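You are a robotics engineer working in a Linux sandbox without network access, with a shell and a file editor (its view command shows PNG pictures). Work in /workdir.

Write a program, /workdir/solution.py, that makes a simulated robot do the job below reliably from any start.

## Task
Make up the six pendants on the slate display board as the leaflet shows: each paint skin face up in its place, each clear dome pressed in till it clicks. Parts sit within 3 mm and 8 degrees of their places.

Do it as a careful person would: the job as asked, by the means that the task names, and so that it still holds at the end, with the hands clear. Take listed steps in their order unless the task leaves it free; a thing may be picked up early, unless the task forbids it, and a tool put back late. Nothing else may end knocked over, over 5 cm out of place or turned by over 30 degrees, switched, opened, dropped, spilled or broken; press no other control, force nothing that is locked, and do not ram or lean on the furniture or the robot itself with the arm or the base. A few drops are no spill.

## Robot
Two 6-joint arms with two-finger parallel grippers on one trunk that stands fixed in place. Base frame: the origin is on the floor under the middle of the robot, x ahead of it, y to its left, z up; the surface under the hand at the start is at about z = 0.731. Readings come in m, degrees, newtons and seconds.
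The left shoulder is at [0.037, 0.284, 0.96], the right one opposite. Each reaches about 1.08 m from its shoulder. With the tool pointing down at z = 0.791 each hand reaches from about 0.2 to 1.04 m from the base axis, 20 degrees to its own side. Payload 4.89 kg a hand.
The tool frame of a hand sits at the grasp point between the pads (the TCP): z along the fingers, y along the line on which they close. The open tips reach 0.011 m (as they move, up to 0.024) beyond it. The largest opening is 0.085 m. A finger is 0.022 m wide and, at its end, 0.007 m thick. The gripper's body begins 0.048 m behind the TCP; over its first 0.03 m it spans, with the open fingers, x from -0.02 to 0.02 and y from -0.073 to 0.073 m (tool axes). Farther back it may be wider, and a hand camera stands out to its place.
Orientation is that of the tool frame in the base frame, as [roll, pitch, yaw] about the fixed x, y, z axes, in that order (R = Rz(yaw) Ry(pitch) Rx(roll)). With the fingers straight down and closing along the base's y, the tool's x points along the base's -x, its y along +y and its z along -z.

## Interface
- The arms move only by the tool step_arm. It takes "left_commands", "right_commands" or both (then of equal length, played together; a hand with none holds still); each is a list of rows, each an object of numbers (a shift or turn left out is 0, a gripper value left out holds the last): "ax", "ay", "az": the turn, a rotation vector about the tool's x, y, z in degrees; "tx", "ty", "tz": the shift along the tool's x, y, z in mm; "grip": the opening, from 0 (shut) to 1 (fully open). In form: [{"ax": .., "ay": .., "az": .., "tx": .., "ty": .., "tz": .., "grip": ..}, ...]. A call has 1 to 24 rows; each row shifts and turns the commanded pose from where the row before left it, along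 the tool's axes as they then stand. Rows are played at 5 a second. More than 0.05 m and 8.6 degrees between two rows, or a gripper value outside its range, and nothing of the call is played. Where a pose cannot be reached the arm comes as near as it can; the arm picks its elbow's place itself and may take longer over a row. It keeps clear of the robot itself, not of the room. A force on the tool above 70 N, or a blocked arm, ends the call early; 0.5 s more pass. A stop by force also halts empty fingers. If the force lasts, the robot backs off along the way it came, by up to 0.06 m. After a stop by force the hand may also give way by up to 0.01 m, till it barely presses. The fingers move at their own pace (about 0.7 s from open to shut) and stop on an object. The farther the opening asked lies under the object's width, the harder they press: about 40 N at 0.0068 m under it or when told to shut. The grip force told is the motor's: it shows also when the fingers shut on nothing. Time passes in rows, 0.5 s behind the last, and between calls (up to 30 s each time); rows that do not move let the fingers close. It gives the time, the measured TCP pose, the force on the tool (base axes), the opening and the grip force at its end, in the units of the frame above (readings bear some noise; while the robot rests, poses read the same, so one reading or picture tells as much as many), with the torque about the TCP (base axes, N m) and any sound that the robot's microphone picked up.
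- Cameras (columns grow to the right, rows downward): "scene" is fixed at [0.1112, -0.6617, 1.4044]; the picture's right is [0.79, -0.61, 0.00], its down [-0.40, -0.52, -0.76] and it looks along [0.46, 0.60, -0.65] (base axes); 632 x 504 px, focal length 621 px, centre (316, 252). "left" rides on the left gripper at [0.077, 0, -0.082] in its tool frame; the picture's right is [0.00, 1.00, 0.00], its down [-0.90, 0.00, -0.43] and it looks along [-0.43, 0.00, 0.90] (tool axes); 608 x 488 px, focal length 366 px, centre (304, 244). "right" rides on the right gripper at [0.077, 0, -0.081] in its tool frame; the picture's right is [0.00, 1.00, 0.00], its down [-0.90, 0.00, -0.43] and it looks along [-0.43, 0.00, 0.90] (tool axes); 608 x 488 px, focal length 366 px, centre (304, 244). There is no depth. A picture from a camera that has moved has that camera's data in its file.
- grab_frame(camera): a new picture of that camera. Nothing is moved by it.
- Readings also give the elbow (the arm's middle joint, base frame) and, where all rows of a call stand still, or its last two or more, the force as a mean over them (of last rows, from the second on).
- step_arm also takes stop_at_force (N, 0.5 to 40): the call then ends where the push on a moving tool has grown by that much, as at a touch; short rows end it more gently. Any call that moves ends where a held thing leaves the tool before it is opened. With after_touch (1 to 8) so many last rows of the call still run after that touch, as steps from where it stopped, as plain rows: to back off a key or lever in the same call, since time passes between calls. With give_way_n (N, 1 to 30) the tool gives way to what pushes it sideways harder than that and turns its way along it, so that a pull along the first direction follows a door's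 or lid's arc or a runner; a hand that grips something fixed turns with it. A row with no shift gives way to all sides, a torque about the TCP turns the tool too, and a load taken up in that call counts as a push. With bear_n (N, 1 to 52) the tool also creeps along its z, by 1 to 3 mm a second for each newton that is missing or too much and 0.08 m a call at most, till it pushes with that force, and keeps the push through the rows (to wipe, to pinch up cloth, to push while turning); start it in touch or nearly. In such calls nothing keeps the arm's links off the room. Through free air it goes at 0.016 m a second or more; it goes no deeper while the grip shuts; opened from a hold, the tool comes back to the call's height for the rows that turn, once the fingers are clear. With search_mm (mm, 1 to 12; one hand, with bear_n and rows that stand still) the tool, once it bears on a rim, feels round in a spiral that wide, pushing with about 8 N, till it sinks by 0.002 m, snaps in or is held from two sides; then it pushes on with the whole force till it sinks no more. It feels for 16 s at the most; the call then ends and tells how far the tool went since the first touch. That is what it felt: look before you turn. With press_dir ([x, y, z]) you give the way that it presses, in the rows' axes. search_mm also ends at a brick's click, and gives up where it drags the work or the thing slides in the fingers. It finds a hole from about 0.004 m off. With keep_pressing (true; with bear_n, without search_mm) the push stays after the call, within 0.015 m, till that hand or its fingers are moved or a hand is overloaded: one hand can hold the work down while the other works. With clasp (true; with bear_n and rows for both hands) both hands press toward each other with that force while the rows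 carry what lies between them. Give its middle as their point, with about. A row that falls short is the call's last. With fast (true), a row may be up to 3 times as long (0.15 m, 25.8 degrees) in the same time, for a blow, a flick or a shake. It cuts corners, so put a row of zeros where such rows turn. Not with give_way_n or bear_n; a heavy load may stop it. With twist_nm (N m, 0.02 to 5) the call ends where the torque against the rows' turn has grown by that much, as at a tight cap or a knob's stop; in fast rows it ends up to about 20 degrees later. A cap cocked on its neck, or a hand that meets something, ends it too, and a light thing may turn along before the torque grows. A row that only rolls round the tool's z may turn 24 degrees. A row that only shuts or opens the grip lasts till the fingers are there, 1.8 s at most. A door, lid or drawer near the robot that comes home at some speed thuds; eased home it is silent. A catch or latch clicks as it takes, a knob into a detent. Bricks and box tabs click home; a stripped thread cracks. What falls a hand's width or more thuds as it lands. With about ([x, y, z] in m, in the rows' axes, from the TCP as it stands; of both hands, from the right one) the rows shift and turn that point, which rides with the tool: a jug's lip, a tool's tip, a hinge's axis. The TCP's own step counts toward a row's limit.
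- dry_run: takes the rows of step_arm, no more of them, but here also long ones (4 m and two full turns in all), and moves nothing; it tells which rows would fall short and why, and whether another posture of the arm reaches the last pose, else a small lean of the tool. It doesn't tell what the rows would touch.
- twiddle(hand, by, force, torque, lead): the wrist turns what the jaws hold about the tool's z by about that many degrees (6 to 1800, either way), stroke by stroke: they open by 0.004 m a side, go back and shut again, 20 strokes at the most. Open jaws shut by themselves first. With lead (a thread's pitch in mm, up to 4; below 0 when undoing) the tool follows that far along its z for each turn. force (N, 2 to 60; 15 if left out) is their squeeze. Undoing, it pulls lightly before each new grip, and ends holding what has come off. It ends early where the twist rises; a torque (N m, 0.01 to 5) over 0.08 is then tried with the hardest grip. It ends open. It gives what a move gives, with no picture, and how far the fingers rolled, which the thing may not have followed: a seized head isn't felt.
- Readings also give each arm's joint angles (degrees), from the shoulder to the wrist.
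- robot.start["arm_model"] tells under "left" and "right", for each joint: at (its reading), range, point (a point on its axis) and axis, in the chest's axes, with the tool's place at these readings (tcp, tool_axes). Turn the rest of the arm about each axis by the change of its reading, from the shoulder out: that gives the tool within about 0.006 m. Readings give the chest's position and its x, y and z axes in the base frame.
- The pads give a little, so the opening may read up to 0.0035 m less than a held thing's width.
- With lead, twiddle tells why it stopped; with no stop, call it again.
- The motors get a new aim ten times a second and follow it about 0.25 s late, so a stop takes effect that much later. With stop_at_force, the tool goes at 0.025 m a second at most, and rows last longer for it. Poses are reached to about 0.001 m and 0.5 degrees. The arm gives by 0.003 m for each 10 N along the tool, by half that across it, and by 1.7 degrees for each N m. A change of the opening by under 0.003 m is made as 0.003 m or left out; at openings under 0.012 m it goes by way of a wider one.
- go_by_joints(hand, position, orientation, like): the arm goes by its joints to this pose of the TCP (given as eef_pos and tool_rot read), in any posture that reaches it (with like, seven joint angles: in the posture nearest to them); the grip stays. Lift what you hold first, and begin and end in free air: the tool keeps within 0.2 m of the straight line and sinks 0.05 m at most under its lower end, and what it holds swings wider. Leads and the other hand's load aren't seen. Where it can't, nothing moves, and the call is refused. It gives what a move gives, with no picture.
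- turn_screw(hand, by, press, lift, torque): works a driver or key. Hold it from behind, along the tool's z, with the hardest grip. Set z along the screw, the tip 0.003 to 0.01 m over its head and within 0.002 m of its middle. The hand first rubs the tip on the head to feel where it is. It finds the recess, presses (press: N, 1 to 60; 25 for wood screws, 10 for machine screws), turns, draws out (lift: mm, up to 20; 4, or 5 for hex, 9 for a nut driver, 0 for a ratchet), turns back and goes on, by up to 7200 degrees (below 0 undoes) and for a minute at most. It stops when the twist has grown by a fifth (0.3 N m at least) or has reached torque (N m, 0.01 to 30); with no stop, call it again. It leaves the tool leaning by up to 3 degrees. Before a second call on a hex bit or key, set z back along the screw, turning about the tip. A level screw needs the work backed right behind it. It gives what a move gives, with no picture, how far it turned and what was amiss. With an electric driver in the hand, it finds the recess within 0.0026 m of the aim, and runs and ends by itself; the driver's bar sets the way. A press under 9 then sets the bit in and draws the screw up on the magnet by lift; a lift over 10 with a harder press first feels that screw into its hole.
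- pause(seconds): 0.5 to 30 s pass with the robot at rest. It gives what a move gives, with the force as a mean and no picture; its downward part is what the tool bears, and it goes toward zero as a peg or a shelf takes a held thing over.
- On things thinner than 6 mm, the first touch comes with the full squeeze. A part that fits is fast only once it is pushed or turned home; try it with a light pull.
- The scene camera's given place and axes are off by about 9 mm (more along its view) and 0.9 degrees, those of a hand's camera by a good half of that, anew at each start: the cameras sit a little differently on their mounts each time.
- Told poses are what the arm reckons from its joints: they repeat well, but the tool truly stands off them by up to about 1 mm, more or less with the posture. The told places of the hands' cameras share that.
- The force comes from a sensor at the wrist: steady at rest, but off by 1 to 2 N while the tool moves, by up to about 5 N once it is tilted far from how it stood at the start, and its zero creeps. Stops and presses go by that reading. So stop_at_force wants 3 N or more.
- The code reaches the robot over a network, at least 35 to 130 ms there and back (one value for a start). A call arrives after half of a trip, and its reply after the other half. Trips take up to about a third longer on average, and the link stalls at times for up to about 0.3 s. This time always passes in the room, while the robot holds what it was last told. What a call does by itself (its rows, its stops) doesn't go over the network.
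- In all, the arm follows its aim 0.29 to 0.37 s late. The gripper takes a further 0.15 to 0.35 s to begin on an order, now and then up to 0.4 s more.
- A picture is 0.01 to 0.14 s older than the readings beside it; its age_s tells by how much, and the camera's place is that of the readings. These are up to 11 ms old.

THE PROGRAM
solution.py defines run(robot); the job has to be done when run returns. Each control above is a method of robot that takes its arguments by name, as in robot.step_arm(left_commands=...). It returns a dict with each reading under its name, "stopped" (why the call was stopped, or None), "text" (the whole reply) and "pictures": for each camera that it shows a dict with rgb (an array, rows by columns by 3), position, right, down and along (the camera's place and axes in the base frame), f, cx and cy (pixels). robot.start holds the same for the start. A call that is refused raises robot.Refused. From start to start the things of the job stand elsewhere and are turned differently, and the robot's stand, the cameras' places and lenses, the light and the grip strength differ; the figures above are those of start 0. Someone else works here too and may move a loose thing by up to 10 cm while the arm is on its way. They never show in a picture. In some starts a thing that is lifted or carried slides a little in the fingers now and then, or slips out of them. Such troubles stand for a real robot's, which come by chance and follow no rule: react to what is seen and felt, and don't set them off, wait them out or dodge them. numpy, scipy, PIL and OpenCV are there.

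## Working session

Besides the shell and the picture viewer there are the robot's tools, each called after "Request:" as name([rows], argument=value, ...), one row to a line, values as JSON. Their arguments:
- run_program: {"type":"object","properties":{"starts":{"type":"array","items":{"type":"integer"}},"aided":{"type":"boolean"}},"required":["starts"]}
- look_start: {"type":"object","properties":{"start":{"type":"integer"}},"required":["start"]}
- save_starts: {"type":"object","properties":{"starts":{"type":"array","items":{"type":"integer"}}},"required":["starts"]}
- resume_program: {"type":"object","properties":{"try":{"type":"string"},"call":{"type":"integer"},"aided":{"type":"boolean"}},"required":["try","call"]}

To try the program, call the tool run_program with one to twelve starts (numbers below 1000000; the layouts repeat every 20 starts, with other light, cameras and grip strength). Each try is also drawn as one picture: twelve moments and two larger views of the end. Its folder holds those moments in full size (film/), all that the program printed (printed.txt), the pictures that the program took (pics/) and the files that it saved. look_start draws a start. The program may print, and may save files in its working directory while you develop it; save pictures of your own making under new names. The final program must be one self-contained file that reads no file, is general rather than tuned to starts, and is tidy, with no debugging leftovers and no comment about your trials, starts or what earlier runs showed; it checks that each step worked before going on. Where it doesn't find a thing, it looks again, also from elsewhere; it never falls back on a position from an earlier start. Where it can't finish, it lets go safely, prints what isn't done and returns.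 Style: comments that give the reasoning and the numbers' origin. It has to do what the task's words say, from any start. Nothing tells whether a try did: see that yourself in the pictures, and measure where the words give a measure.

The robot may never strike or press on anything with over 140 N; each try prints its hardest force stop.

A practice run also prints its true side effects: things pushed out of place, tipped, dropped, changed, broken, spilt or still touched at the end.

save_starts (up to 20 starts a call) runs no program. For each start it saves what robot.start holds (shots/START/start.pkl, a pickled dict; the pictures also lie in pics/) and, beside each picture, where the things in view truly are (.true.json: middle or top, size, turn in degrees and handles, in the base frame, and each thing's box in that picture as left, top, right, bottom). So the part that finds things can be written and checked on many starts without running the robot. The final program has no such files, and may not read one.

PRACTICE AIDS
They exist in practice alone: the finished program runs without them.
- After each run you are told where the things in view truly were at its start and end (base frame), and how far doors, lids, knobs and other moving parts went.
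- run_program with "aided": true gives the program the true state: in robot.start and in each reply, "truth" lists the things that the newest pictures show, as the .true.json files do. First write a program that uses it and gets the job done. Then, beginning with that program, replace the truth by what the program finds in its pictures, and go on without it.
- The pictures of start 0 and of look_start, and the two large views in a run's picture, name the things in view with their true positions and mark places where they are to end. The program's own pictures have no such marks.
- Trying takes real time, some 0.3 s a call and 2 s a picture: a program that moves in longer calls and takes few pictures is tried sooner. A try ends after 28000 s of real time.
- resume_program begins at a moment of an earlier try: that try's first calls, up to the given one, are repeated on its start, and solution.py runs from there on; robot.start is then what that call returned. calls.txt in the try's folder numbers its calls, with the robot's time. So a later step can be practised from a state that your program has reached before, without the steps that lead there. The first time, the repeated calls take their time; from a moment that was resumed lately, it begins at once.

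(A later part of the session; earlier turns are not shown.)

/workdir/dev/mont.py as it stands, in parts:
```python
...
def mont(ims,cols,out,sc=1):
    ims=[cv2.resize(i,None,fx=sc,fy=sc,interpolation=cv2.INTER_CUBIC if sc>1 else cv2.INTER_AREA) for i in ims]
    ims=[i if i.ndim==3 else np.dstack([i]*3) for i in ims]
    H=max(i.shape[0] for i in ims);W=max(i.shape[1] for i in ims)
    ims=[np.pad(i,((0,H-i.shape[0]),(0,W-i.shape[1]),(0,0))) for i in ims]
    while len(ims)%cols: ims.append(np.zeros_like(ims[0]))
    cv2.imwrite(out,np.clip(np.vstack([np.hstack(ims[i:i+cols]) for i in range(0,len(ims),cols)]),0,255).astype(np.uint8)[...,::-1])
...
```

View /workdir/runs/041_start400/film.png

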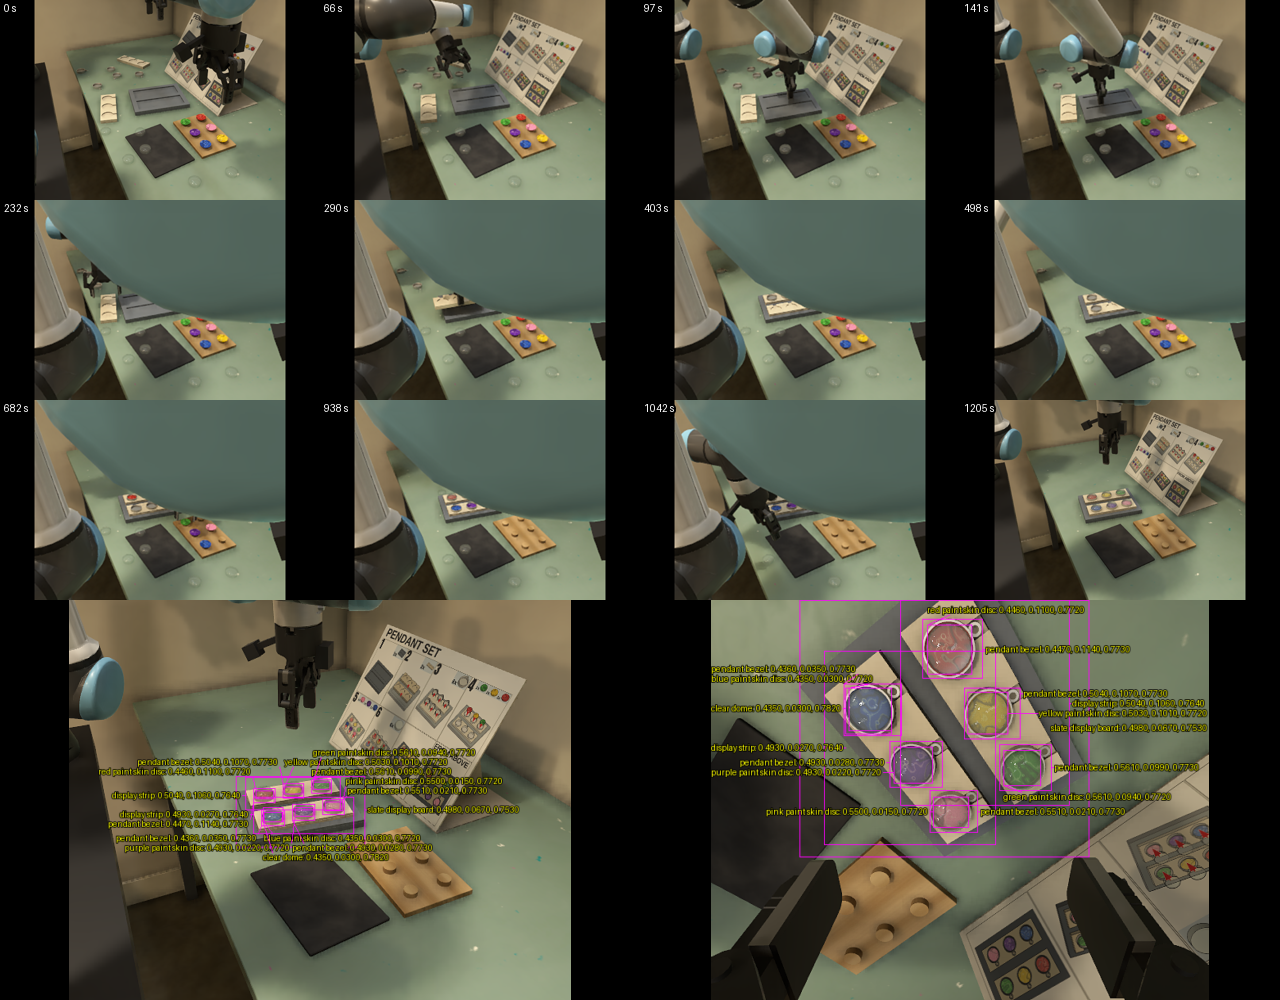

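Request:
run_program(starts=[401,402,403,404,405,406,407,408,409,410,411,412])

```text
start 401: the program ran to its end; ended at 1123 s after 644 calls; force stops 0; side effects: none; picture: runs/042_start401/film.png
truly, at the start (base frame, m): slate display board middle [0.503, 0.082, 0.738], turned 98.0 degrees; display strip middle [0.297, 0.064, 0.736], turned -93.0 degrees; display strip middle [0.531, 0.325, 0.736], turned -87.0 degrees; pendant bezel middle [0.268, 0.233, 0.735], turned -43.0 degrees; red paint skin disc middle [0.568, -0.128, 0.75], turned -95.0 degrees; pendant bezel middle [0.443, 0.265, 0.735], turned 76.0 degrees; yellow paint skin disc middle [0.558, -0.251, 0.75], turned -95.0 degrees; pendant bezel middle [0.35, 0.217, 0.735], turned 58.0 degrees; green paint skin disc middle [0.506, -0.123, 0.75], turned -95.0 degrees; pendant bezel middle [0.447, 0.44, 0.735], turned 90.0 degrees; blue paint skin disc middle [0.497, -0.246, 0.75], turned -95.0 degrees; pendant bezel middle [0.297, 0.344, 0.735], turned -45.0 degrees; purple paint skin disc middle [0.501, -0.185, 0.75], turned -95.0 degrees; pendant bezel middle [0.66, 0.279, 0.735], turned 14.0 degrees; pink paint skin disc middle [0.563, -0.189, 0.75], turned -95.0 degrees; clear dome middle [0.362, 0.041, 0.737], turned -108.0 degrees
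truly, at the end (base frame, m): slate display board middle [0.503, 0.082, 0.738], turned 98.0 degrees; display strip middle [0.464, 0.076, 0.749], turned -82.0 degrees; display strip middle [0.543, 0.086, 0.749], turned -82.0 degrees; pendant bezel middle [0.458, 0.134, 0.758], turned -82.0 degrees; red paint skin disc middle [0.532, 0.143, 0.757], turned -83.0 degrees; pendant bezel middle [0.537, 0.144, 0.758], turned -82.0 degrees; yellow paint skin disc middle [0.539, 0.085, 0.757], turned -88.0 degrees; pendant bezel middle [0.544, 0.086, 0.758], turned -83.0 degrees; green paint skin disc middle [0.547, 0.027, 0.757], turned -81.0 degrees; pendant bezel middle [0.473, 0.018, 0.758], turned -82.0 degrees; blue paint skin disc middle [0.453, 0.132, 0.757], turned -82.0 degrees; pendant bezel middle [0.465, 0.076, 0.758], turned -83.0 degrees; purple paint skin disc middle [0.46, 0.074, 0.757], turned -82.0 degrees; pendant bezel middle [0.552, 0.029, 0.758], turned -82.0 degrees; pink paint skin disc middle [0.468, 0.017, 0.757], turned -84.0 degrees; clear dome middle [0.532, 0.143, 0.767], turned -101.0 degrees
Trouble: the part is not under the fingers
All six pendants are made up.

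start 402: the program ran to its end; ended at 1367 s after 686 calls; force stops 0; side effects: none; picture: runs/042_start402/film.png
truly, at the start (base frame, m): slate display board middle [0.765, 0.171, 0.748], turned 103.0 degrees; display strip middle [0.604, 0.177, 0.746], turned 84.0 degrees; display strip middle [0.803, 0.557, 0.746], turned -90.0 degrees; pendant bezel middle [0.522, 0.33, 0.744], turned -10.0 degrees; red paint skin disc middle [0.804, -0.06, 0.76], turned -89.0 degrees; pendant bezel middle [0.646, 0.568, 0.744], turned -45.0 degrees; yellow paint skin disc middle [0.807, -0.184, 0.76], turned -89.0 degrees; pendant bezel middle [0.852, 0.377, 0.744], turned 123.0 degrees; green paint skin disc middle [0.742, -0.061, 0.76], turned -89.0 degrees; pendant bezel middle [0.709, 0.482, 0.744], turned -155.0 degrees; blue paint skin disc middle [0.745, -0.185, 0.76], turned -89.0 degrees; pendant bezel middle [0.757, 0.344, 0.744], turned -170.0 degrees; purple paint skin disc middle [0.744, -0.123, 0.76], turned -89.0 degrees; pendant bezel middle [0.57, 0.485, 0.744], turned -44.0 degrees; pink paint skin disc middle [0.806, -0.122, 0.76], turned -89.0 degrees; clear dome middle [0.639, -0.134, 0.752], turned -35.0 degrees
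truly, at the end (base frame, m): slate display board middle [0.765, 0.171, 0.748], turned 103.0 degrees; display strip middle [0.805, 0.18, 0.759], turned -77.0 degrees; display strip middle [0.727, 0.161, 0.759], turned -77.0 degrees; pendant bezel middle [0.819, 0.124, 0.767], turned -75.0 degrees; red paint skin disc middle [0.787, 0.234, 0.767], turned -75.0 degrees; pendant bezel middle [0.741, 0.105, 0.767], turned -77.0 degrees; yellow paint skin disc middle [0.802, 0.178, 0.767], turned -77.0 degrees; pendant bezel middle [0.806, 0.179, 0.767], turned -77.0 degrees; green paint skin disc middle [0.815, 0.123, 0.767], turned -75.0 degrees; pendant bezel middle [0.715, 0.217, 0.767], turned -76.0 degrees; blue paint skin disc middle [0.711, 0.216, 0.767], turned -76.0 degrees; pendant bezel middle [0.792, 0.236, 0.767], turned -76.0 degrees; purple paint skin disc middle [0.724, 0.16, 0.767], turned -78.0 degrees; pendant bezel middle [0.729, 0.161, 0.767], turned -77.0 degrees; pink paint skin disc middle [0.736, 0.104, 0.767], turned -77.0 degrees; clear dome middle [0.71, 0.216, 0.776], turned -22.0 degrees
Trouble: the part has slipped out
Trouble: the part is not under the fingers
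Trouble: the part is no longer where it was seen
All six pendants are made up.

start 403: the program ran to its end; ended at 1239 s after 675 calls; force stops 0; side effects: none; picture: runs/042_start403/film.png
truly, at the start (base frame, m): slate display board middle [0.607, 0.098, 0.736], turned -82.0 degrees; display strip middle [0.449, 0.127, 0.734], turned -100.0 degrees; display strip middle [0.763, 0.366, 0.734], turned -77.0 degrees; pendant bezel middle [0.475, 0.26, 0.733], turned -87.0 degrees; red paint skin disc middle [0.645, -0.097, 0.748], turned -105.0 degrees; pendant bezel middle [0.605, 0.473, 0.733], turned 160.0 degrees; yellow paint skin disc middle [0.613, -0.216, 0.748], turned -105.0 degrees; pendant bezel middle [0.605, 0.408, 0.733], turned -101.0 degrees; green paint skin disc middle [0.585, -0.08, 0.748], turned -105.0 degrees; pendant bezel middle [0.408, 0.352, 0.733], turned 39.0 degrees; blue paint skin disc middle [0.553, -0.2, 0.748], turned -105.0 degrees; pendant bezel middle [0.62, 0.271, 0.733], turned -140.0 degrees; purple paint skin disc middle [0.569, -0.14, 0.748], turned -105.0 degrees; pendant bezel middle [0.476, 0.517, 0.733], turned 175.0 degrees; pink paint skin disc middle [0.629, -0.156, 0.748], turned -105.0 degrees; clear dome middle [0.389, -0.132, 0.74], turned 63.0 degrees
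truly, at the end (base frame, m): slate display board middle [0.607, 0.098, 0.736], turned -82.0 degrees; display strip middle [0.647, 0.102, 0.747], turned -82.0 degrees; display strip middle [0.568, 0.092, 0.747], turned -82.0 degrees; pendant bezel middle [0.649, 0.102, 0.756], turned -82.0 degrees; red paint skin disc middle [0.636, 0.158, 0.755], turned -82.0 degrees; pendant bezel middle [0.57, 0.092, 0.756], turned -82.0 degrees; yellow paint skin disc middle [0.644, 0.101, 0.755], turned -83.0 degrees; pendant bezel middle [0.656, 0.045, 0.756], turned -83.0 degrees; green paint skin disc middle [0.65, 0.045, 0.755], turned -82.0 degrees; pendant bezel middle [0.561, 0.15, 0.756], turned -82.0 degrees; blue paint skin disc middle [0.556, 0.15, 0.755], turned -81.0 degrees; pendant bezel middle [0.641, 0.16, 0.756], turned -82.0 degrees; purple paint skin disc middle [0.565, 0.091, 0.755], turned -82.0 degrees; pendant bezel middle [0.577, 0.035, 0.756], turned -83.0 degrees; pink paint skin disc middle [0.572, 0.034, 0.755], turned -82.0 degrees; clear dome middle [0.644, 0.102, 0.765], turned 71.0 degrees
Trouble: the part is not under the fingers
Trouble: the part is no longer where it was seen
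All six pendants are made up.

start 404: the program ran to its end; ended at 1278 s after 692 calls; force stops 0; side effects: none; picture: runs/042_start404/film.png
truly, at the start (base frame, m): slate display board middle [0.559, 0.261, 0.741], turned 13.0 degrees; display strip middle [0.376, 0.442, 0.739], turned -78.0 degrees; display strip middle [0.562, 0.545, 0.739], turned -69.0 degrees; pendant bezel middle [0.482, 0.467, 0.738], turned -43.0 degrees; red paint skin disc middle [0.628, 0.115, 0.753], turned -81.0 degrees; pendant bezel middle [0.513, 0.391, 0.738], turned 87.0 degrees; yellow paint skin disc middle [0.647, -0.007, 0.753], turned -81.0 degrees; pendant bezel middle [0.315, 0.609, 0.738], turned 158.0 degrees; green paint skin disc middle [0.567, 0.106, 0.753], turned -81.0 degrees; pendant bezel middle [0.443, 0.575, 0.738], turned -134.0 degrees; blue paint skin disc middle [0.586, -0.017, 0.753], turned -81.0 degrees; pendant bezel middle [0.325, 0.754, 0.738], turned -50.0 degrees; purple paint skin disc middle [0.576, 0.045, 0.753], turned -81.0 degrees; pendant bezel middle [0.277, 0.45, 0.738], turned -94.0 degrees; pink paint skin disc middle [0.638, 0.054, 0.753], turned -81.0 degrees; clear dome middle [0.668, -0.115, 0.74], turned -62.0 degrees
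truly, at the end (base frame, m): slate display board middle [0.559, 0.261, 0.741], turned 13.0 degrees; display strip middle [0.569, 0.221, 0.752], turned -167.0 degrees; display strip middle [0.551, 0.299, 0.752], turned -167.0 degrees; pendant bezel middle [0.57, 0.221, 0.761], turned -167.0 degrees; red paint skin disc middle [0.625, 0.239, 0.76], turned -168.0 degrees; pendant bezel middle [0.625, 0.233, 0.761], turned -168.0 degrees; yellow paint skin disc middle [0.569, 0.225, 0.76], turned -168.0 degrees; pendant bezel middle [0.552, 0.299, 0.761], turned -167.0 degrees; green paint skin disc middle [0.51, 0.212, 0.76], turned -165.0 degrees; pendant bezel middle [0.608, 0.311, 0.761], turned -167.0 degrees; blue paint skin disc middle [0.607, 0.316, 0.76], turned -169.0 degrees; pendant bezel middle [0.495, 0.285, 0.761], turned -167.0 degrees; purple paint skin disc middle [0.55, 0.303, 0.76], turned -168.0 degrees; pendant bezel middle [0.512, 0.207, 0.761], turned -167.0 degrees; pink paint skin disc middle [0.494, 0.29, 0.76], turned -166.0 degrees; clear dome middle [0.607, 0.316, 0.77], turned -49.0 degrees
Trouble: the part has slipped out
All six pendants are made up.

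start 405: the program ran to its end; ended at 2397 s after 1320 calls; force stops 0; side effects: none; picture: runs/042_start405/film.png
truly, at the start (base frame, m): slate display board middle [0.804, 0.184, 0.734], turned -123.0 degrees; display strip middle [0.631, 0.225, 0.732], turned -99.0 degrees; display strip middle [0.916, 0.424, 0.732], turned 92.0 degrees; pendant bezel middle [0.871, 0.575, 0.731], turned 1.0 degrees; red paint skin disc middle [0.828, -0.007, 0.746], turned -99.0 degrees; pendant bezel middle [0.605, 0.368, 0.731], turned 137.0 degrees; yellow paint skin disc middle [0.808, -0.13, 0.746], turned -99.0 degrees; pendant bezel middle [0.545, 0.155, 0.731], turned -7.0 degrees; green paint skin disc middle [0.766, 0.003, 0.746], turned -99.0 degrees; pendant bezel middle [0.754, 0.614, 0.731], turned -143.0 degrees; blue paint skin disc middle [0.747, -0.12, 0.746], turned -99.0 degrees; pendant bezel middle [0.664, 0.529, 0.731], turned -126.0 degrees; purple paint skin disc middle [0.757, -0.059, 0.746], turned -99.0 degrees; pendant bezel middle [0.745, 0.521, 0.731], turned 82.0 degrees; pink paint skin disc middle [0.818, -0.068, 0.746], turned -99.0 degrees; clear dome middle [0.596, -0.031, 0.739], turned 83.0 degrees
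truly, at the end (base frame, m): slate display board middle [0.805, 0.184, 0.734], turned -123.0 degrees; display strip middle [0.839, 0.162, 0.745], turned -123.0 degrees; display strip middle [0.772, 0.206, 0.745], turned -123.0 degrees; pendant bezel middle [0.772, 0.206, 0.754], turned -124.0 degrees; red paint skin disc middle [0.867, 0.214, 0.753], turned -124.0 degrees; pendant bezel middle [0.871, 0.211, 0.754], turned -123.0 degrees; yellow paint skin disc middle [0.837, 0.164, 0.753], turned -123.0 degrees; pendant bezel middle [0.841, 0.162, 0.754], turned -123.0 degrees; green paint skin disc middle [0.805, 0.115, 0.753], turned -131.0 degrees; pendant bezel middle [0.741, 0.157, 0.754], turned -123.0 degrees; blue paint skin disc middle [0.8, 0.257, 0.753], turned -124.0 degrees; pendant bezel middle [0.804, 0.254, 0.754], turned -124.0 degrees; purple paint skin disc middle [0.768, 0.208, 0.753], turned -125.0 degrees; pendant bezel middle [0.809, 0.113, 0.754], turned -124.0 degrees; pink paint skin disc middle [0.738, 0.16, 0.753], turned -122.0 degrees; clear dome middle [0.768, 0.209, 0.763], turned 68.0 degrees
Trouble: the views of the skin rest do not agree
Trouble: the views of the skin rest do not agree
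Trouble: the part does not sit in its seat
Trouble: the part is no longer where it was seen
Trouble: something lies on the seat
Trouble: something lies on the seat
Trouble: something lies on the seat
Trouble: something lies on the seat
Trouble: something lies on the seat
Trouble: something lies on the seat
Trouble: something lies on the seat
Trouble: something lies on the seat
Trouble: something lies on the seat
Trouble: something lies on the seat
Trouble: something lies on the seat
Trouble: something lies on the seat
Trouble: something lies on the seat
Trouble: something lies on the seat
Trouble: the part does not sit in its seat
Trouble: the part is no longer where it was seen
Trouble: something lies on the seat
Trouble: the part does not sit in its seat
Not done: dome of the red pendant

start 406: the program ran to its end; ended at 1536 s after 763 calls; force stops 0; side effects: none; picture: runs/042_start406/film.png
truly, at the start (base frame, m): slate display board middle [0.502, 0.22, 0.738], turned -104.0 degrees; display strip middle [0.297, 0.19, 0.736], turned -103.0 degrees; display strip middle [0.58, 0.553, 0.736], turned 27.0 degrees; pendant bezel middle [0.374, 0.463, 0.735], turned 51.0 degrees; red paint skin disc middle [0.565, -0.013, 0.75], turned -87.0 degrees; pendant bezel middle [0.253, 0.485, 0.735], turned -56.0 degrees; yellow paint skin disc middle [0.571, -0.137, 0.75], turned -87.0 degrees; pendant bezel middle [0.325, 0.382, 0.735], turned 176.0 degrees; green paint skin disc middle [0.503, -0.016, 0.75], turned -87.0 degrees; pendant bezel middle [0.229, 0.38, 0.735], turned -2.0 degrees; blue paint skin disc middle [0.509, -0.14, 0.75], turned -87.0 degrees; pendant bezel middle [0.331, 0.597, 0.735], turned 57.0 degrees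; purple paint skin disc middle [0.506, -0.078, 0.75], turned -87.0 degrees; pendant bezel middle [0.528, 0.41, 0.735], turned 84.0 degrees; pink paint skin disc middle [0.568, -0.075, 0.75], turned -87.0 degrees; clear dome middle [0.424, 0.011, 0.741], turned 56.0 degrees
truly, at the end (base frame, m): slate display board middle [0.502, 0.22, 0.738], turned -104.0 degrees; display strip middle [0.541, 0.21, 0.749], turned -104.0 degrees; display strip middle [0.464, 0.23, 0.749], turned -104.0 degrees; pendant bezel middle [0.543, 0.209, 0.758], turned -104.0 degrees; red paint skin disc middle [0.552, 0.266, 0.757], turned -104.0 degrees; pendant bezel middle [0.528, 0.153, 0.758], turned -104.0 degrees; yellow paint skin disc middle [0.538, 0.21, 0.757], turned -104.0 degrees; pendant bezel middle [0.557, 0.266, 0.758], turned -103.0 degrees; green paint skin disc middle [0.523, 0.155, 0.757], turned -104.0 degrees; pendant bezel middle [0.479, 0.286, 0.758], turned -104.0 degrees; blue paint skin disc middle [0.474, 0.287, 0.757], turned -104.0 degrees; pendant bezel middle [0.466, 0.23, 0.758], turned -105.0 degrees; purple paint skin disc middle [0.46, 0.231, 0.757], turned -105.0 degrees; pendant bezel middle [0.451, 0.174, 0.758], turned -105.0 degrees; pink paint skin disc middle [0.446, 0.175, 0.757], turned -104.0 degrees; clear dome middle [0.446, 0.175, 0.767], turned 43.0 degrees
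Trouble: the part has slipped out
Trouble: the part has slipped out
Trouble: the part has slipped out
Trouble: the part has slipped out
Trouble: the part has slipped out
All six pendants are made up.

start 407: the program ran to its end; ended at 1285 s after 718 calls; force stops 0; side effects: none; picture: runs/042_start407/film.png
truly, at the start (base frame, m): slate display board middle [0.654, 0.168, 0.741], turned -81.0 degrees; display strip middle [0.46, 0.184, 0.739], turned 91.0 degrees; display strip middle [0.515, 0.557, 0.739], turned -83.0 degrees; pendant bezel middle [0.714, 0.363, 0.738], turned -35.0 degrees; red paint skin disc middle [0.748, -0.005, 0.753], turned -92.0 degrees; pendant bezel middle [0.764, 0.505, 0.738], turned 174.0 degrees; yellow paint skin disc middle [0.744, -0.129, 0.753], turned -92.0 degrees; pendant bezel middle [0.613, 0.37, 0.738], turned -139.0 degrees; green paint skin disc middle [0.686, -0.003, 0.753], turned -92.0 degrees; pendant bezel middle [0.391, 0.341, 0.738], turned 36.0 degrees; blue paint skin disc middle [0.682, -0.127, 0.753], turned -92.0 degrees; pendant bezel middle [0.457, 0.425, 0.738], turned 135.0 degrees; purple paint skin disc middle [0.684, -0.065, 0.753], turned -92.0 degrees; pendant bezel middle [0.534, 0.355, 0.738], turned -91.0 degrees; pink paint skin disc middle [0.746, -0.067, 0.753], turned -92.0 degrees; clear dome middle [0.53, -0.219, 0.74], turned -119.0 degrees
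truly, at the end (base frame, m): slate display board middle [0.654, 0.168, 0.741], turned -81.0 degrees; display strip middle [0.694, 0.174, 0.752], turned -81.0 degrees; display strip middle [0.615, 0.161, 0.752], turned -81.0 degrees; pendant bezel middle [0.687, 0.231, 0.761], turned -79.0 degrees; red paint skin disc middle [0.682, 0.229, 0.76], turned -78.0 degrees; pendant bezel middle [0.625, 0.104, 0.761], turned -82.0 degrees; yellow paint skin disc middle [0.691, 0.172, 0.76], turned -80.0 degrees; pendant bezel middle [0.696, 0.173, 0.761], turned -79.0 degrees; green paint skin disc middle [0.7, 0.115, 0.76], turned -83.0 degrees; pendant bezel middle [0.607, 0.219, 0.761], turned -81.0 degrees; blue paint skin disc middle [0.602, 0.218, 0.76], turned -81.0 degrees; pendant bezel middle [0.616, 0.161, 0.761], turned -82.0 degrees; purple paint skin disc middle [0.612, 0.161, 0.76], turned -82.0 degrees; pendant bezel middle [0.704, 0.116, 0.761], turned -81.0 degrees; pink paint skin disc middle [0.619, 0.103, 0.76], turned -82.0 degrees; clear dome middle [0.602, 0.218, 0.77], turned -109.0 degrees
Trouble: the part has slipped out
Trouble: the part has slipped out
All six pendants are made up.

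start 408: the program ran to its end; ended at 1227 s after 700 calls; force stops 0; side effects: none; picture: runs/042_start408/film.png
truly, at the start (base frame, m): slate display board middle [0.574, 0.138, 0.738], turned -89.0 degrees; display strip middle [0.42, 0.202, 0.736], turned -86.0 degrees; display strip middle [0.632, 0.377, 0.736], turned 82.0 degrees; pendant bezel middle [0.424, 0.361, 0.734], turned 140.0 degrees; red paint skin disc middle [0.652, -0.061, 0.75], turned -86.0 degrees; yellow paint skin disc middle [0.662, -0.184, 0.75], turned -86.0 degrees; pendant bezel middle [0.443, 0.485, 0.734], turned 33.0 degrees; green paint skin disc middle [0.59, -0.065, 0.75], turned -86.0 degrees; pendant bezel middle [0.329, 0.342, 0.734], turned 153.0 degrees; blue paint skin disc middle [0.6, -0.189, 0.75], turned -86.0 degrees; pendant bezel middle [0.527, 0.331, 0.734], turned -30.0 degrees; purple paint skin disc middle [0.595, -0.127, 0.75], turned -86.0 degrees; pendant bezel middle [0.317, 0.495, 0.734], turned -66.0 degrees; pink paint skin disc middle [0.657, -0.122, 0.75], turned -86.0 degrees; clear dome middle [0.482, -0.088, 0.742], turned -89.0 degrees; clear dome middle [0.377, -0.161, 0.736], turned 168.0 degrees
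truly, at the end (base frame, m): slate display board middle [0.574, 0.138, 0.738], turned -89.0 degrees; display strip middle [0.615, 0.138, 0.749], turned -89.0 degrees; display strip middle [0.535, 0.138, 0.749], turned -89.0 degrees; pendant bezel middle [0.616, 0.138, 0.757], turned -88.0 degrees; red paint skin disc middle [0.611, 0.196, 0.757], turned -90.0 degrees; pendant bezel middle [0.537, 0.08, 0.757], turned -89.0 degrees; yellow paint skin disc middle [0.611, 0.137, 0.757], turned -86.0 degrees; pendant bezel middle [0.535, 0.195, 0.757], turned -89.0 degrees; green paint skin disc middle [0.612, 0.08, 0.757], turned -90.0 degrees; pendant bezel middle [0.617, 0.08, 0.757], turned -91.0 degrees; blue paint skin disc middle [0.53, 0.195, 0.757], turned -90.0 degrees; pendant bezel middle [0.616, 0.196, 0.757], turned -89.0 degrees; purple paint skin disc middle [0.53, 0.138, 0.757], turned -89.0 degrees; pendant bezel middle [0.536, 0.138, 0.757], turned -90.0 degrees; pink paint skin disc middle [0.531, 0.08, 0.757], turned -90.0 degrees; clear dome middle [0.611, 0.138, 0.766], turned -89.0 degrees
Trouble: the part has slipped out
All six pendants are made up.

start 409: the program ran to its end; ended at 1120 s after 639 calls; force stops 0; side effects: none; picture: runs/042_start409/film.png
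truly, at the start (base frame, m): slate display board middle [0.621, 0.132, 0.747], turned -88.0 degrees; display strip middle [0.373, 0.147, 0.745], turned 99.0 degrees; display strip middle [0.622, 0.425, 0.745], turned -23.0 degrees; pendant bezel middle [0.392, 0.49, 0.744], turned 108.0 degrees; red paint skin disc middle [0.721, -0.03, 0.759], turned -80.0 degrees; pendant bezel middle [0.401, 0.417, 0.744], turned 78.0 degrees; yellow paint skin disc middle [0.742, -0.152, 0.759], turned -80.0 degrees; pendant bezel middle [0.43, 0.343, 0.744], turned 57.0 degrees; green paint skin disc middle [0.66, -0.04, 0.759], turned -80.0 degrees; pendant bezel middle [0.502, 0.557, 0.744], turned -176.0 degrees; blue paint skin disc middle [0.681, -0.162, 0.759], turned -80.0 degrees; pendant bezel middle [0.43, 0.568, 0.744], turned 97.0 degrees; purple paint skin disc middle [0.67, -0.101, 0.759], turned -80.0 degrees; pendant bezel middle [0.517, 0.286, 0.744], turned 9.0 degrees; pink paint skin disc middle [0.732, -0.091, 0.759], turned -80.0 degrees; clear dome middle [0.494, 0.039, 0.746], turned 110.0 degrees
truly, at the end (base frame, m): slate display board middle [0.621, 0.132, 0.747], turned -88.0 degrees; display strip middle [0.662, 0.132, 0.758], turned -88.0 degrees; display strip middle [0.582, 0.131, 0.758], turned -88.0 degrees; pendant bezel middle [0.581, 0.188, 0.767], turned -89.0 degrees; red paint skin disc middle [0.657, 0.19, 0.766], turned -88.0 degrees; pendant bezel middle [0.665, 0.074, 0.767], turned -89.0 degrees; yellow paint skin disc middle [0.657, 0.131, 0.766], turned -89.0 degrees; pendant bezel middle [0.663, 0.132, 0.767], turned -88.0 degrees; green paint skin disc middle [0.659, 0.074, 0.766], turned -88.0 degrees; pendant bezel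 middle [0.585, 0.074, 0.767], turned -89.0 degrees; blue paint skin disc middle [0.576, 0.188, 0.766], turned -89.0 degrees; pendant bezel middle [0.583, 0.131, 0.767], turned -89.0 degrees; purple paint skin disc middle [0.578, 0.13, 0.766], turned -89.0 degrees; pendant bezel middle [0.662, 0.19, 0.767], turned -89.0 degrees; pink paint skin disc middle [0.58, 0.073, 0.766], turned -88.0 degrees; clear dome middle [0.657, 0.19, 0.776], turned 111.0 degrees
All six pendants are made up.

start 410: the program ran to its end; ended at 1199 s after 670 calls; force stops 0; side effects: none; picture: runs/042_start410/film.png
truly, at the start (base frame, m): slate display board middle [0.529, 0.124, 0.753], turned 5.0 degrees; display strip middle [0.348, 0.097, 0.751], turned 77.0 degrees; display strip middle [0.574, 0.558, 0.751], turned -121.0 degrees; pendant bezel middle [0.293, 0.335, 0.749], turned 128.0 degrees; red paint skin disc middle [0.578, -0.033, 0.765], turned -88.0 degrees; pendant bezel middle [0.445, 0.436, 0.749], turned 95.0 degrees; yellow paint skin disc middle [0.583, -0.157, 0.765], turned -88.0 degrees; pendant bezel middle [0.348, 0.482, 0.749], turned 126.0 degrees; green paint skin disc middle [0.516, -0.036, 0.765], turned -88.0 degrees; pendant bezel middle [0.437, 0.252, 0.749], turned -80.0 degrees; blue paint skin disc middle [0.521, -0.16, 0.765], turned -88.0 degrees; pendant bezel middle [0.388, 0.566, 0.749], turned -61.0 degrees; purple paint skin disc middle [0.518, -0.098, 0.765], turned -88.0 degrees; pendant bezel middle [0.524, 0.272, 0.749], turned 64.0 degrees; pink paint skin disc middle [0.58, -0.095, 0.765], turned -88.0 degrees; clear dome middle [0.393, -0.274, 0.751], turned 127.0 degrees
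truly, at the end (base frame, m): slate display board middle [0.529, 0.124, 0.753], turned 5.0 degrees; display strip middle [0.534, 0.084, 0.764], turned -175.0 degrees; display strip middle [0.526, 0.165, 0.764], turned -175.0 degrees; pendant bezel middle [0.476, 0.077, 0.772], turned -174.0 degrees; red paint skin disc middle [0.591, 0.092, 0.772], turned -176.0 degrees; pendant bezel middle [0.584, 0.169, 0.772], turned -174.0 degrees; yellow paint skin disc middle [0.534, 0.088, 0.772], turned -176.0 degrees; pendant bezel middle [0.526, 0.164, 0.772], turned -174.0 degrees; green paint skin disc middle [0.475, 0.081, 0.772], turned -176.0 degrees; pendant bezel middle [0.534, 0.083, 0.772], turned -175.0 degrees; blue paint skin disc middle [0.584, 0.174, 0.772], turned -175.0 degrees; pendant bezel middle [0.469, 0.159, 0.772], turned -175.0 degrees; purple paint skin disc middle [0.526, 0.17, 0.772], turned -174.0 degrees; pendant bezel middle [0.592, 0.088, 0.772], turned -175.0 degrees; pink paint skin disc middle [0.469, 0.164, 0.772], turned -175.0 degrees; clear dome middle [0.468, 0.164, 0.781], turned 132.0 degrees
Trouble: the part has slipped out
Trouble: the part has slipped out
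Trouble: the part has slipped out
All six pendants are made up.

start 411: the program ran to its end; ended at 1269 s after 678 calls; force stops 0; side effects: none; picture: runs/042_start411/film.png
truly, at the start (base frame, m): slate display board middle [0.51, 0.23, 0.75], turned 12.0 degrees; display strip middle [0.319, 0.121, 0.748], turned -102.0 degrees; display strip middle [0.761, 0.462, 0.748], turned -4.0 degrees; pendant bezel middle [0.305, 0.431, 0.747], turned -33.0 degrees; red paint skin disc middle [0.604, -0.051, 0.762], turned -87.0 degrees; pendant bezel middle [0.551, 0.42, 0.747], turned 34.0 degrees; yellow paint skin disc middle [0.611, -0.175, 0.762], turned -87.0 degrees; pendant bezel middle [0.337, 0.305, 0.747], turned 61.0 degrees; green paint skin disc middle [0.543, -0.054, 0.762], turned -87.0 degrees; pendant bezel middle [0.431, 0.468, 0.747], turned 38.0 degrees; blue paint skin disc middle [0.55, -0.178, 0.762], turned -87.0 degrees; pendant bezel middle [0.429, 0.375, 0.747], turned 163.0 degrees; purple paint skin disc middle [0.546, -0.116, 0.762], turned -87.0 degrees; pendant bezel middle [0.346, 0.526, 0.747], turned -146.0 degrees; pink paint skin disc middle [0.608, -0.113, 0.762], turned -87.0 degrees; clear dome middle [0.258, -0.075, 0.749], turned -135.0 degrees
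truly, at the end (base frame, m): slate display board middle [0.51, 0.23, 0.75], turned 12.0 degrees; display strip middle [0.519, 0.19, 0.761], turned -168.0 degrees; display strip middle [0.503, 0.269, 0.761], turned -168.0 degrees; pendant bezel middle [0.56, 0.28, 0.77], turned -169.0 degrees; red paint skin disc middle [0.576, 0.207, 0.769], turned -167.0 degrees; pendant bezel middle [0.577, 0.201, 0.77], turned -168.0 degrees; yellow paint skin disc middle [0.518, 0.194, 0.769], turned -168.0 degrees; pendant bezel middle [0.462, 0.178, 0.77], turned -170.0 degrees; green paint skin disc middle [0.462, 0.183, 0.769], turned -170.0 degrees; pendant bezel middle [0.503, 0.269, 0.77], turned -168.0 degrees; blue paint skin disc middle [0.56, 0.285, 0.769], turned -168.0 degrees; pendant bezel middle [0.52, 0.189, 0.77], turned -168.0 degrees; purple paint skin disc middle [0.502, 0.273, 0.769], turned -167.0 degrees; pendant bezel middle [0.447, 0.256, 0.77], turned -169.0 degrees; pink paint skin disc middle [0.446, 0.262, 0.769], turned -168.0 degrees; clear dome middle [0.461, 0.183, 0.779], turned -126.0 degrees
Trouble: the part has slipped out
Trouble: the part has slipped out
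Trouble: the part is not under the fingers
Trouble: the part is no longer where it was seen
All six pendants are made up.

start 412: the program ran to its end; ended at 1156 s after 621 calls; force stops 0; side effects: none; picture: runs/042_start412/film.png
truly, at the start (base frame, m): slate display board middle [0.679, 0.181, 0.751], turned -89.0 degrees; display strip middle [0.494, 0.096, 0.749], turned -43.0 degrees; display strip middle [0.603, 0.54, 0.749], turned -175.0 degrees; pendant bezel middle [0.355, 0.48, 0.748], turned -22.0 degrees; red paint skin disc middle [0.769, 0.026, 0.763], turned -74.0 degrees; pendant bezel middle [0.416, 0.636, 0.748], turned 92.0 degrees; yellow paint skin disc middle [0.802, -0.094, 0.763], turned -74.0 degrees; pendant bezel middle [0.415, 0.391, 0.748], turned 1.0 degrees; green paint skin disc middle [0.709, 0.009, 0.763], turned -74.0 degrees; pendant bezel middle [0.443, 0.569, 0.748], turned -32.0 degrees; blue paint skin disc middle [0.743, -0.111, 0.763], turned -74.0 degrees; pendant bezel middle [0.668, 0.439, 0.748], turned -19.0 degrees; purple paint skin disc middle [0.726, -0.051, 0.763], turned -74.0 degrees; pendant bezel middle [0.485, 0.324, 0.748], turned 42.0 degrees; pink paint skin disc middle [0.786, -0.034, 0.763], turned -74.0 degrees; clear dome middle [0.712, -0.204, 0.75], turned -142.0 degrees
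truly, at the end (base frame, m): slate display board middle [0.679, 0.181, 0.751], turned -89.0 degrees; display strip middle [0.72, 0.181, 0.762], turned -89.0 degrees; display strip middle [0.64, 0.181, 0.762], turned -89.0 degrees; pendant bezel middle [0.64, 0.24, 0.771], turned -90.0 degrees; red paint skin disc middle [0.715, 0.238, 0.77], turned -89.0 degrees; pendant bezel middle [0.642, 0.123, 0.771], turned -87.0 degrees; yellow paint skin disc middle [0.716, 0.182, 0.77], turned -89.0 degrees; pendant bezel middle [0.722, 0.122, 0.771], turned -88.0 degrees; green paint skin disc middle [0.716, 0.122, 0.77], turned -89.0 degrees; pendant bezel middle [0.641, 0.181, 0.771], turned -90.0 degrees; blue paint skin disc middle [0.635, 0.24, 0.77], turned -91.0 degrees; pendant bezel middle [0.72, 0.239, 0.771], turned -89.0 degrees; purple paint skin disc middle [0.636, 0.181, 0.77], turned -92.0 degrees; pendant bezel middle [0.722, 0.181, 0.771], turned -89.0 degrees; pink paint skin disc middle [0.636, 0.123, 0.77], turned -83.0 degrees; clear dome middle [0.635, 0.24, 0.78], turned -140.0 degrees
All six pendants are made up.
```

View /workdir/runs/042_start405/film.png

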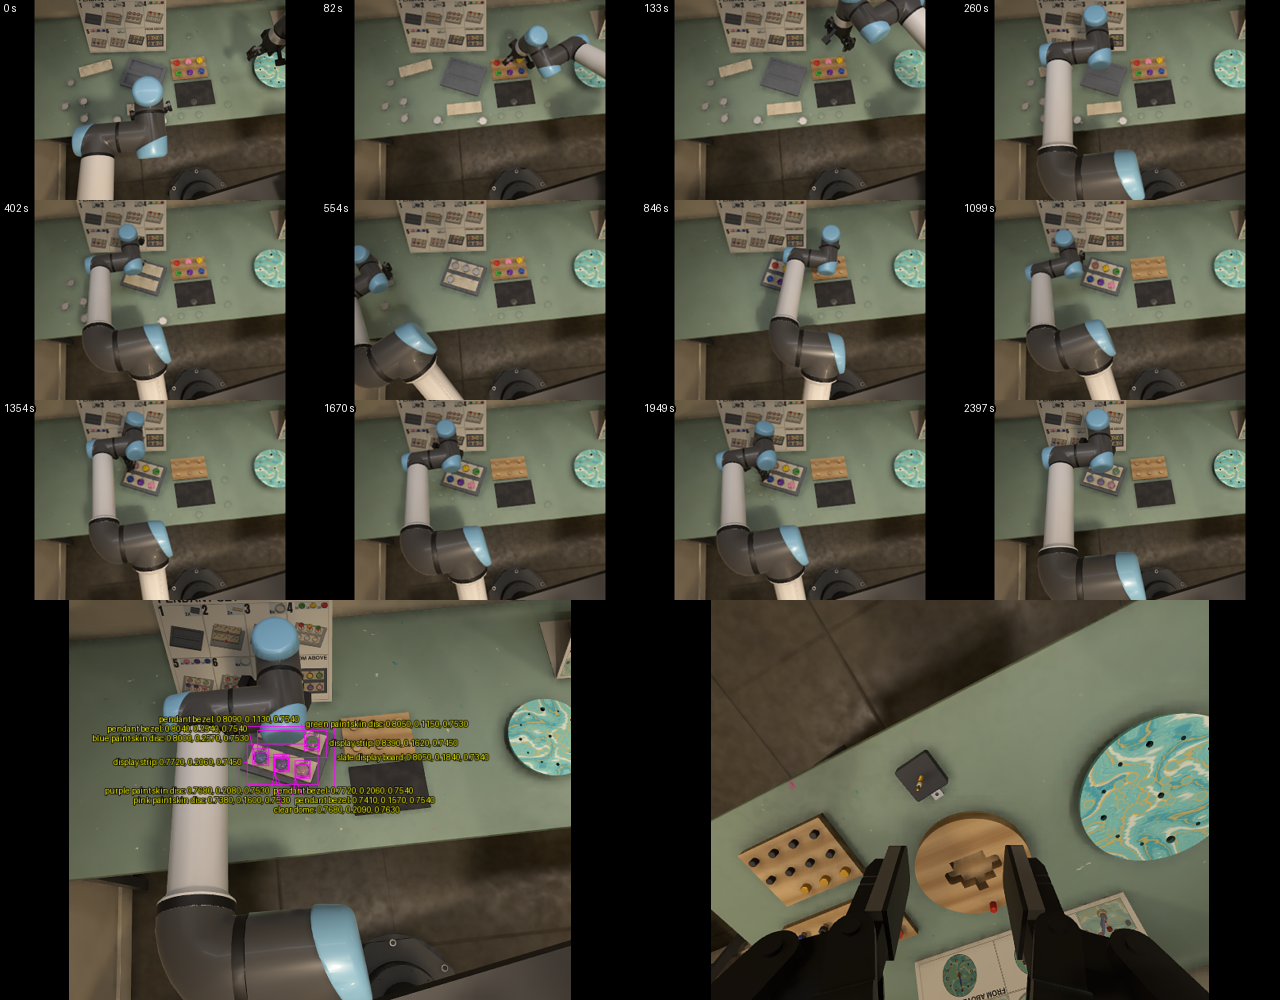

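```bash
cd /workdir; ls runs/042_start405/pics/*.png | wc -l; ls runs/042_start405/pics/*.png | xargs -n1 basename | sort -n | tr '\n' ' ' | sed 's/.png//g; s/_left/L/g; s/_right/R/g'; cat runs/042_start405/pics/$(ls runs/042_start405/pics | grep json | sort -n | tail -1); cat dev/mont.py
```

```text
285
000L 000R 000_scene 003L 006L 008L 011L 014R 017R 019R 022R 026R 029R 033R 035R 038R 040R 043R 046R 049R 051R 055R 057R 060R 062R 064R 067R 070R 073R 077R 079R 082R 084R 086R 096L 098L 100L 103L 105L 107L 109L 118L 120L 122L 127L 130L 134L 154L 157L 159L 161L 165L 169L 173L 183L 185L 187L 189L 194L 198L 202L 211L 213L 215L 217L 221L 226L 230L 240L 242L 244L 246L 250L 255L 260L 271L 273L 275L 277L 281L 285L 290L 298L 300L 302L 304L 309L 312L 317L 325L 328L 330L 332L 336L 339L 343L 352L 354L 356L 358L 362L 365L 369L 381L 383L 385L 387L 392L 396L 400L 410L 412L 414L 416L 421L 424L 428L 436L 438L 440L 442L 447L 451L 455L 463L 465L 467L 469L 473L 478L 482L 490L 492L 494L 496L 500L 504L 508L 516L 518L 521R 524R 530R 534R 538R 580L 582L 584L 586L 593L 595L 599L 602L 607L 616L 623L 630L 632L 636L 640L 644L 655L 662L 669L 672L 676L 680L 684L 695L 702L 710L 712L 716L 719L 723L 734L 741L 749L 751L 755L 759L 763L 771L 778L 787L 789L 793L 796L 800L 808L 815L 822L 824L 829L 832L 836L 844L 851L 858L 860L 864L 867L 871L 880L 887L 894L 896L 900L 903L 907L 918L 926L 933L 935L 939L 942L 946L 957L 964L 972L 974L 978L 981L 985L 995L 1002L 1009L 1011L 1015L 1018L 1023L 1034L 1041L 1048L 1050L 1054L 1057L 1061L 1073L 1080L 1087L 1089L 1093L 1096L 1100L 1111L 1118L 1126L 1128L 1132L 1136L 1140L 1155L 1157L 1161L 1164L 1168L 1188L 1190L 1194L 1197L 1201L 1238L 1240L 1242L 1244L 1252L 1254L 1258L 1262L 1266L 1277L 1284L 1291L 1293L 1297L 1300L 1304L 1350L 1352L 1356L 1360L 1364L 1381L 1383L {"position":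 [0.8416, 0.2352, 1.0194], "right": [0.8089, -0.5879, 0.0036], "down": [-0.5319, -0.7292, 0.4304], "along": [-0.2505, -0.3501, -0.9026], "f": 366.3, "cx": 304.0, "cy": 244.0, "age_s": 0.041}import sys,pickle,numpy as np,cv2
def mont(ims,cols,out,sc=1):
    ims=[cv2.resize(i,None,fx=sc,fy=sc,interpolation=cv2.INTER_CUBIC if sc>1 else cv2.INTER_AREA) for i in ims]
    ims=[i if i.ndim==3 else np.dstack([i]*3) for i in ims]
    H=max(i.shape[0] for i in ims);W=max(i.shape[1] for i in ims)
    ims=[np.pad(i,((0,H-i.shape[0]),(0,W-i.shape[1]),(0,0))) for i in ims]
    while len(ims)%cols: ims.append(np.zeros_like(ims[0]))
    cv2.imwrite(out,np.clip(np.vstack([np.hstack(ims[i:i+cols]) for i in range(0,len(ims),cols)]),0,255).astype(np.uint8)[...,::-1])
if __name__=='__main__':
    S=pickle.load(open(sys.argv[1]+'/shots.pkl','rb'))
    mont([S[int(i)]['rgb'][::-1,::-1] for i in sys.argv[5:]],int(sys.argv[3]),'pics/'+sys.argv[2]+'.png',float(sys.argv[4]))
```

```bash
cd /workdir/dev; cat > pm.py <<'E'
import sys,glob,cv2
from mont import mont
d=glob.glob('/workdir/runs/'+sys.argv[1]+'*')[0]
ims=[]
for n in sys.argv[4:]:
    f=glob.glob(d+'/pics/%03d_[lr]*.png'%int(n))[0];im=cv2.imread(f)[...,::-1].copy();cv2.putText(im,n,(5,22),0,.8,(255,255,0),2);ims.append(im)
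mont(ims,int(sys.argv[2]),'pics/a.png',float(sys.argv[3]))
E
python pm.py 042_start405 4 0.7 716 719 723 734 741 749 751 755 759 763 771 778 787 789 800 808; grep -n "" ../runs/042_start405/calls.txt | sed -n '1,3p'
```

```text
1:1 1.6 s step_arm
2:2 3.5 s step_arm
3:3 3.5 s grab_frame
```

View /workdir/dev/pics/a.png

```text
The path /workdir/dev/pics/a.png does not exist. Please provide a valid path.
```

```bash
cd /workdir/dev; sed -i "s#'pics/a.png'#'/workdir/pics/a.png'#" pm.py; python pm.py 042_start405 4 0.7 716 719 723 734 741 749 751 755 759 763 771 778 787 789 800 808; ls /workdir/pics/a.png
```

```text
/workdir/pics/a.png
```

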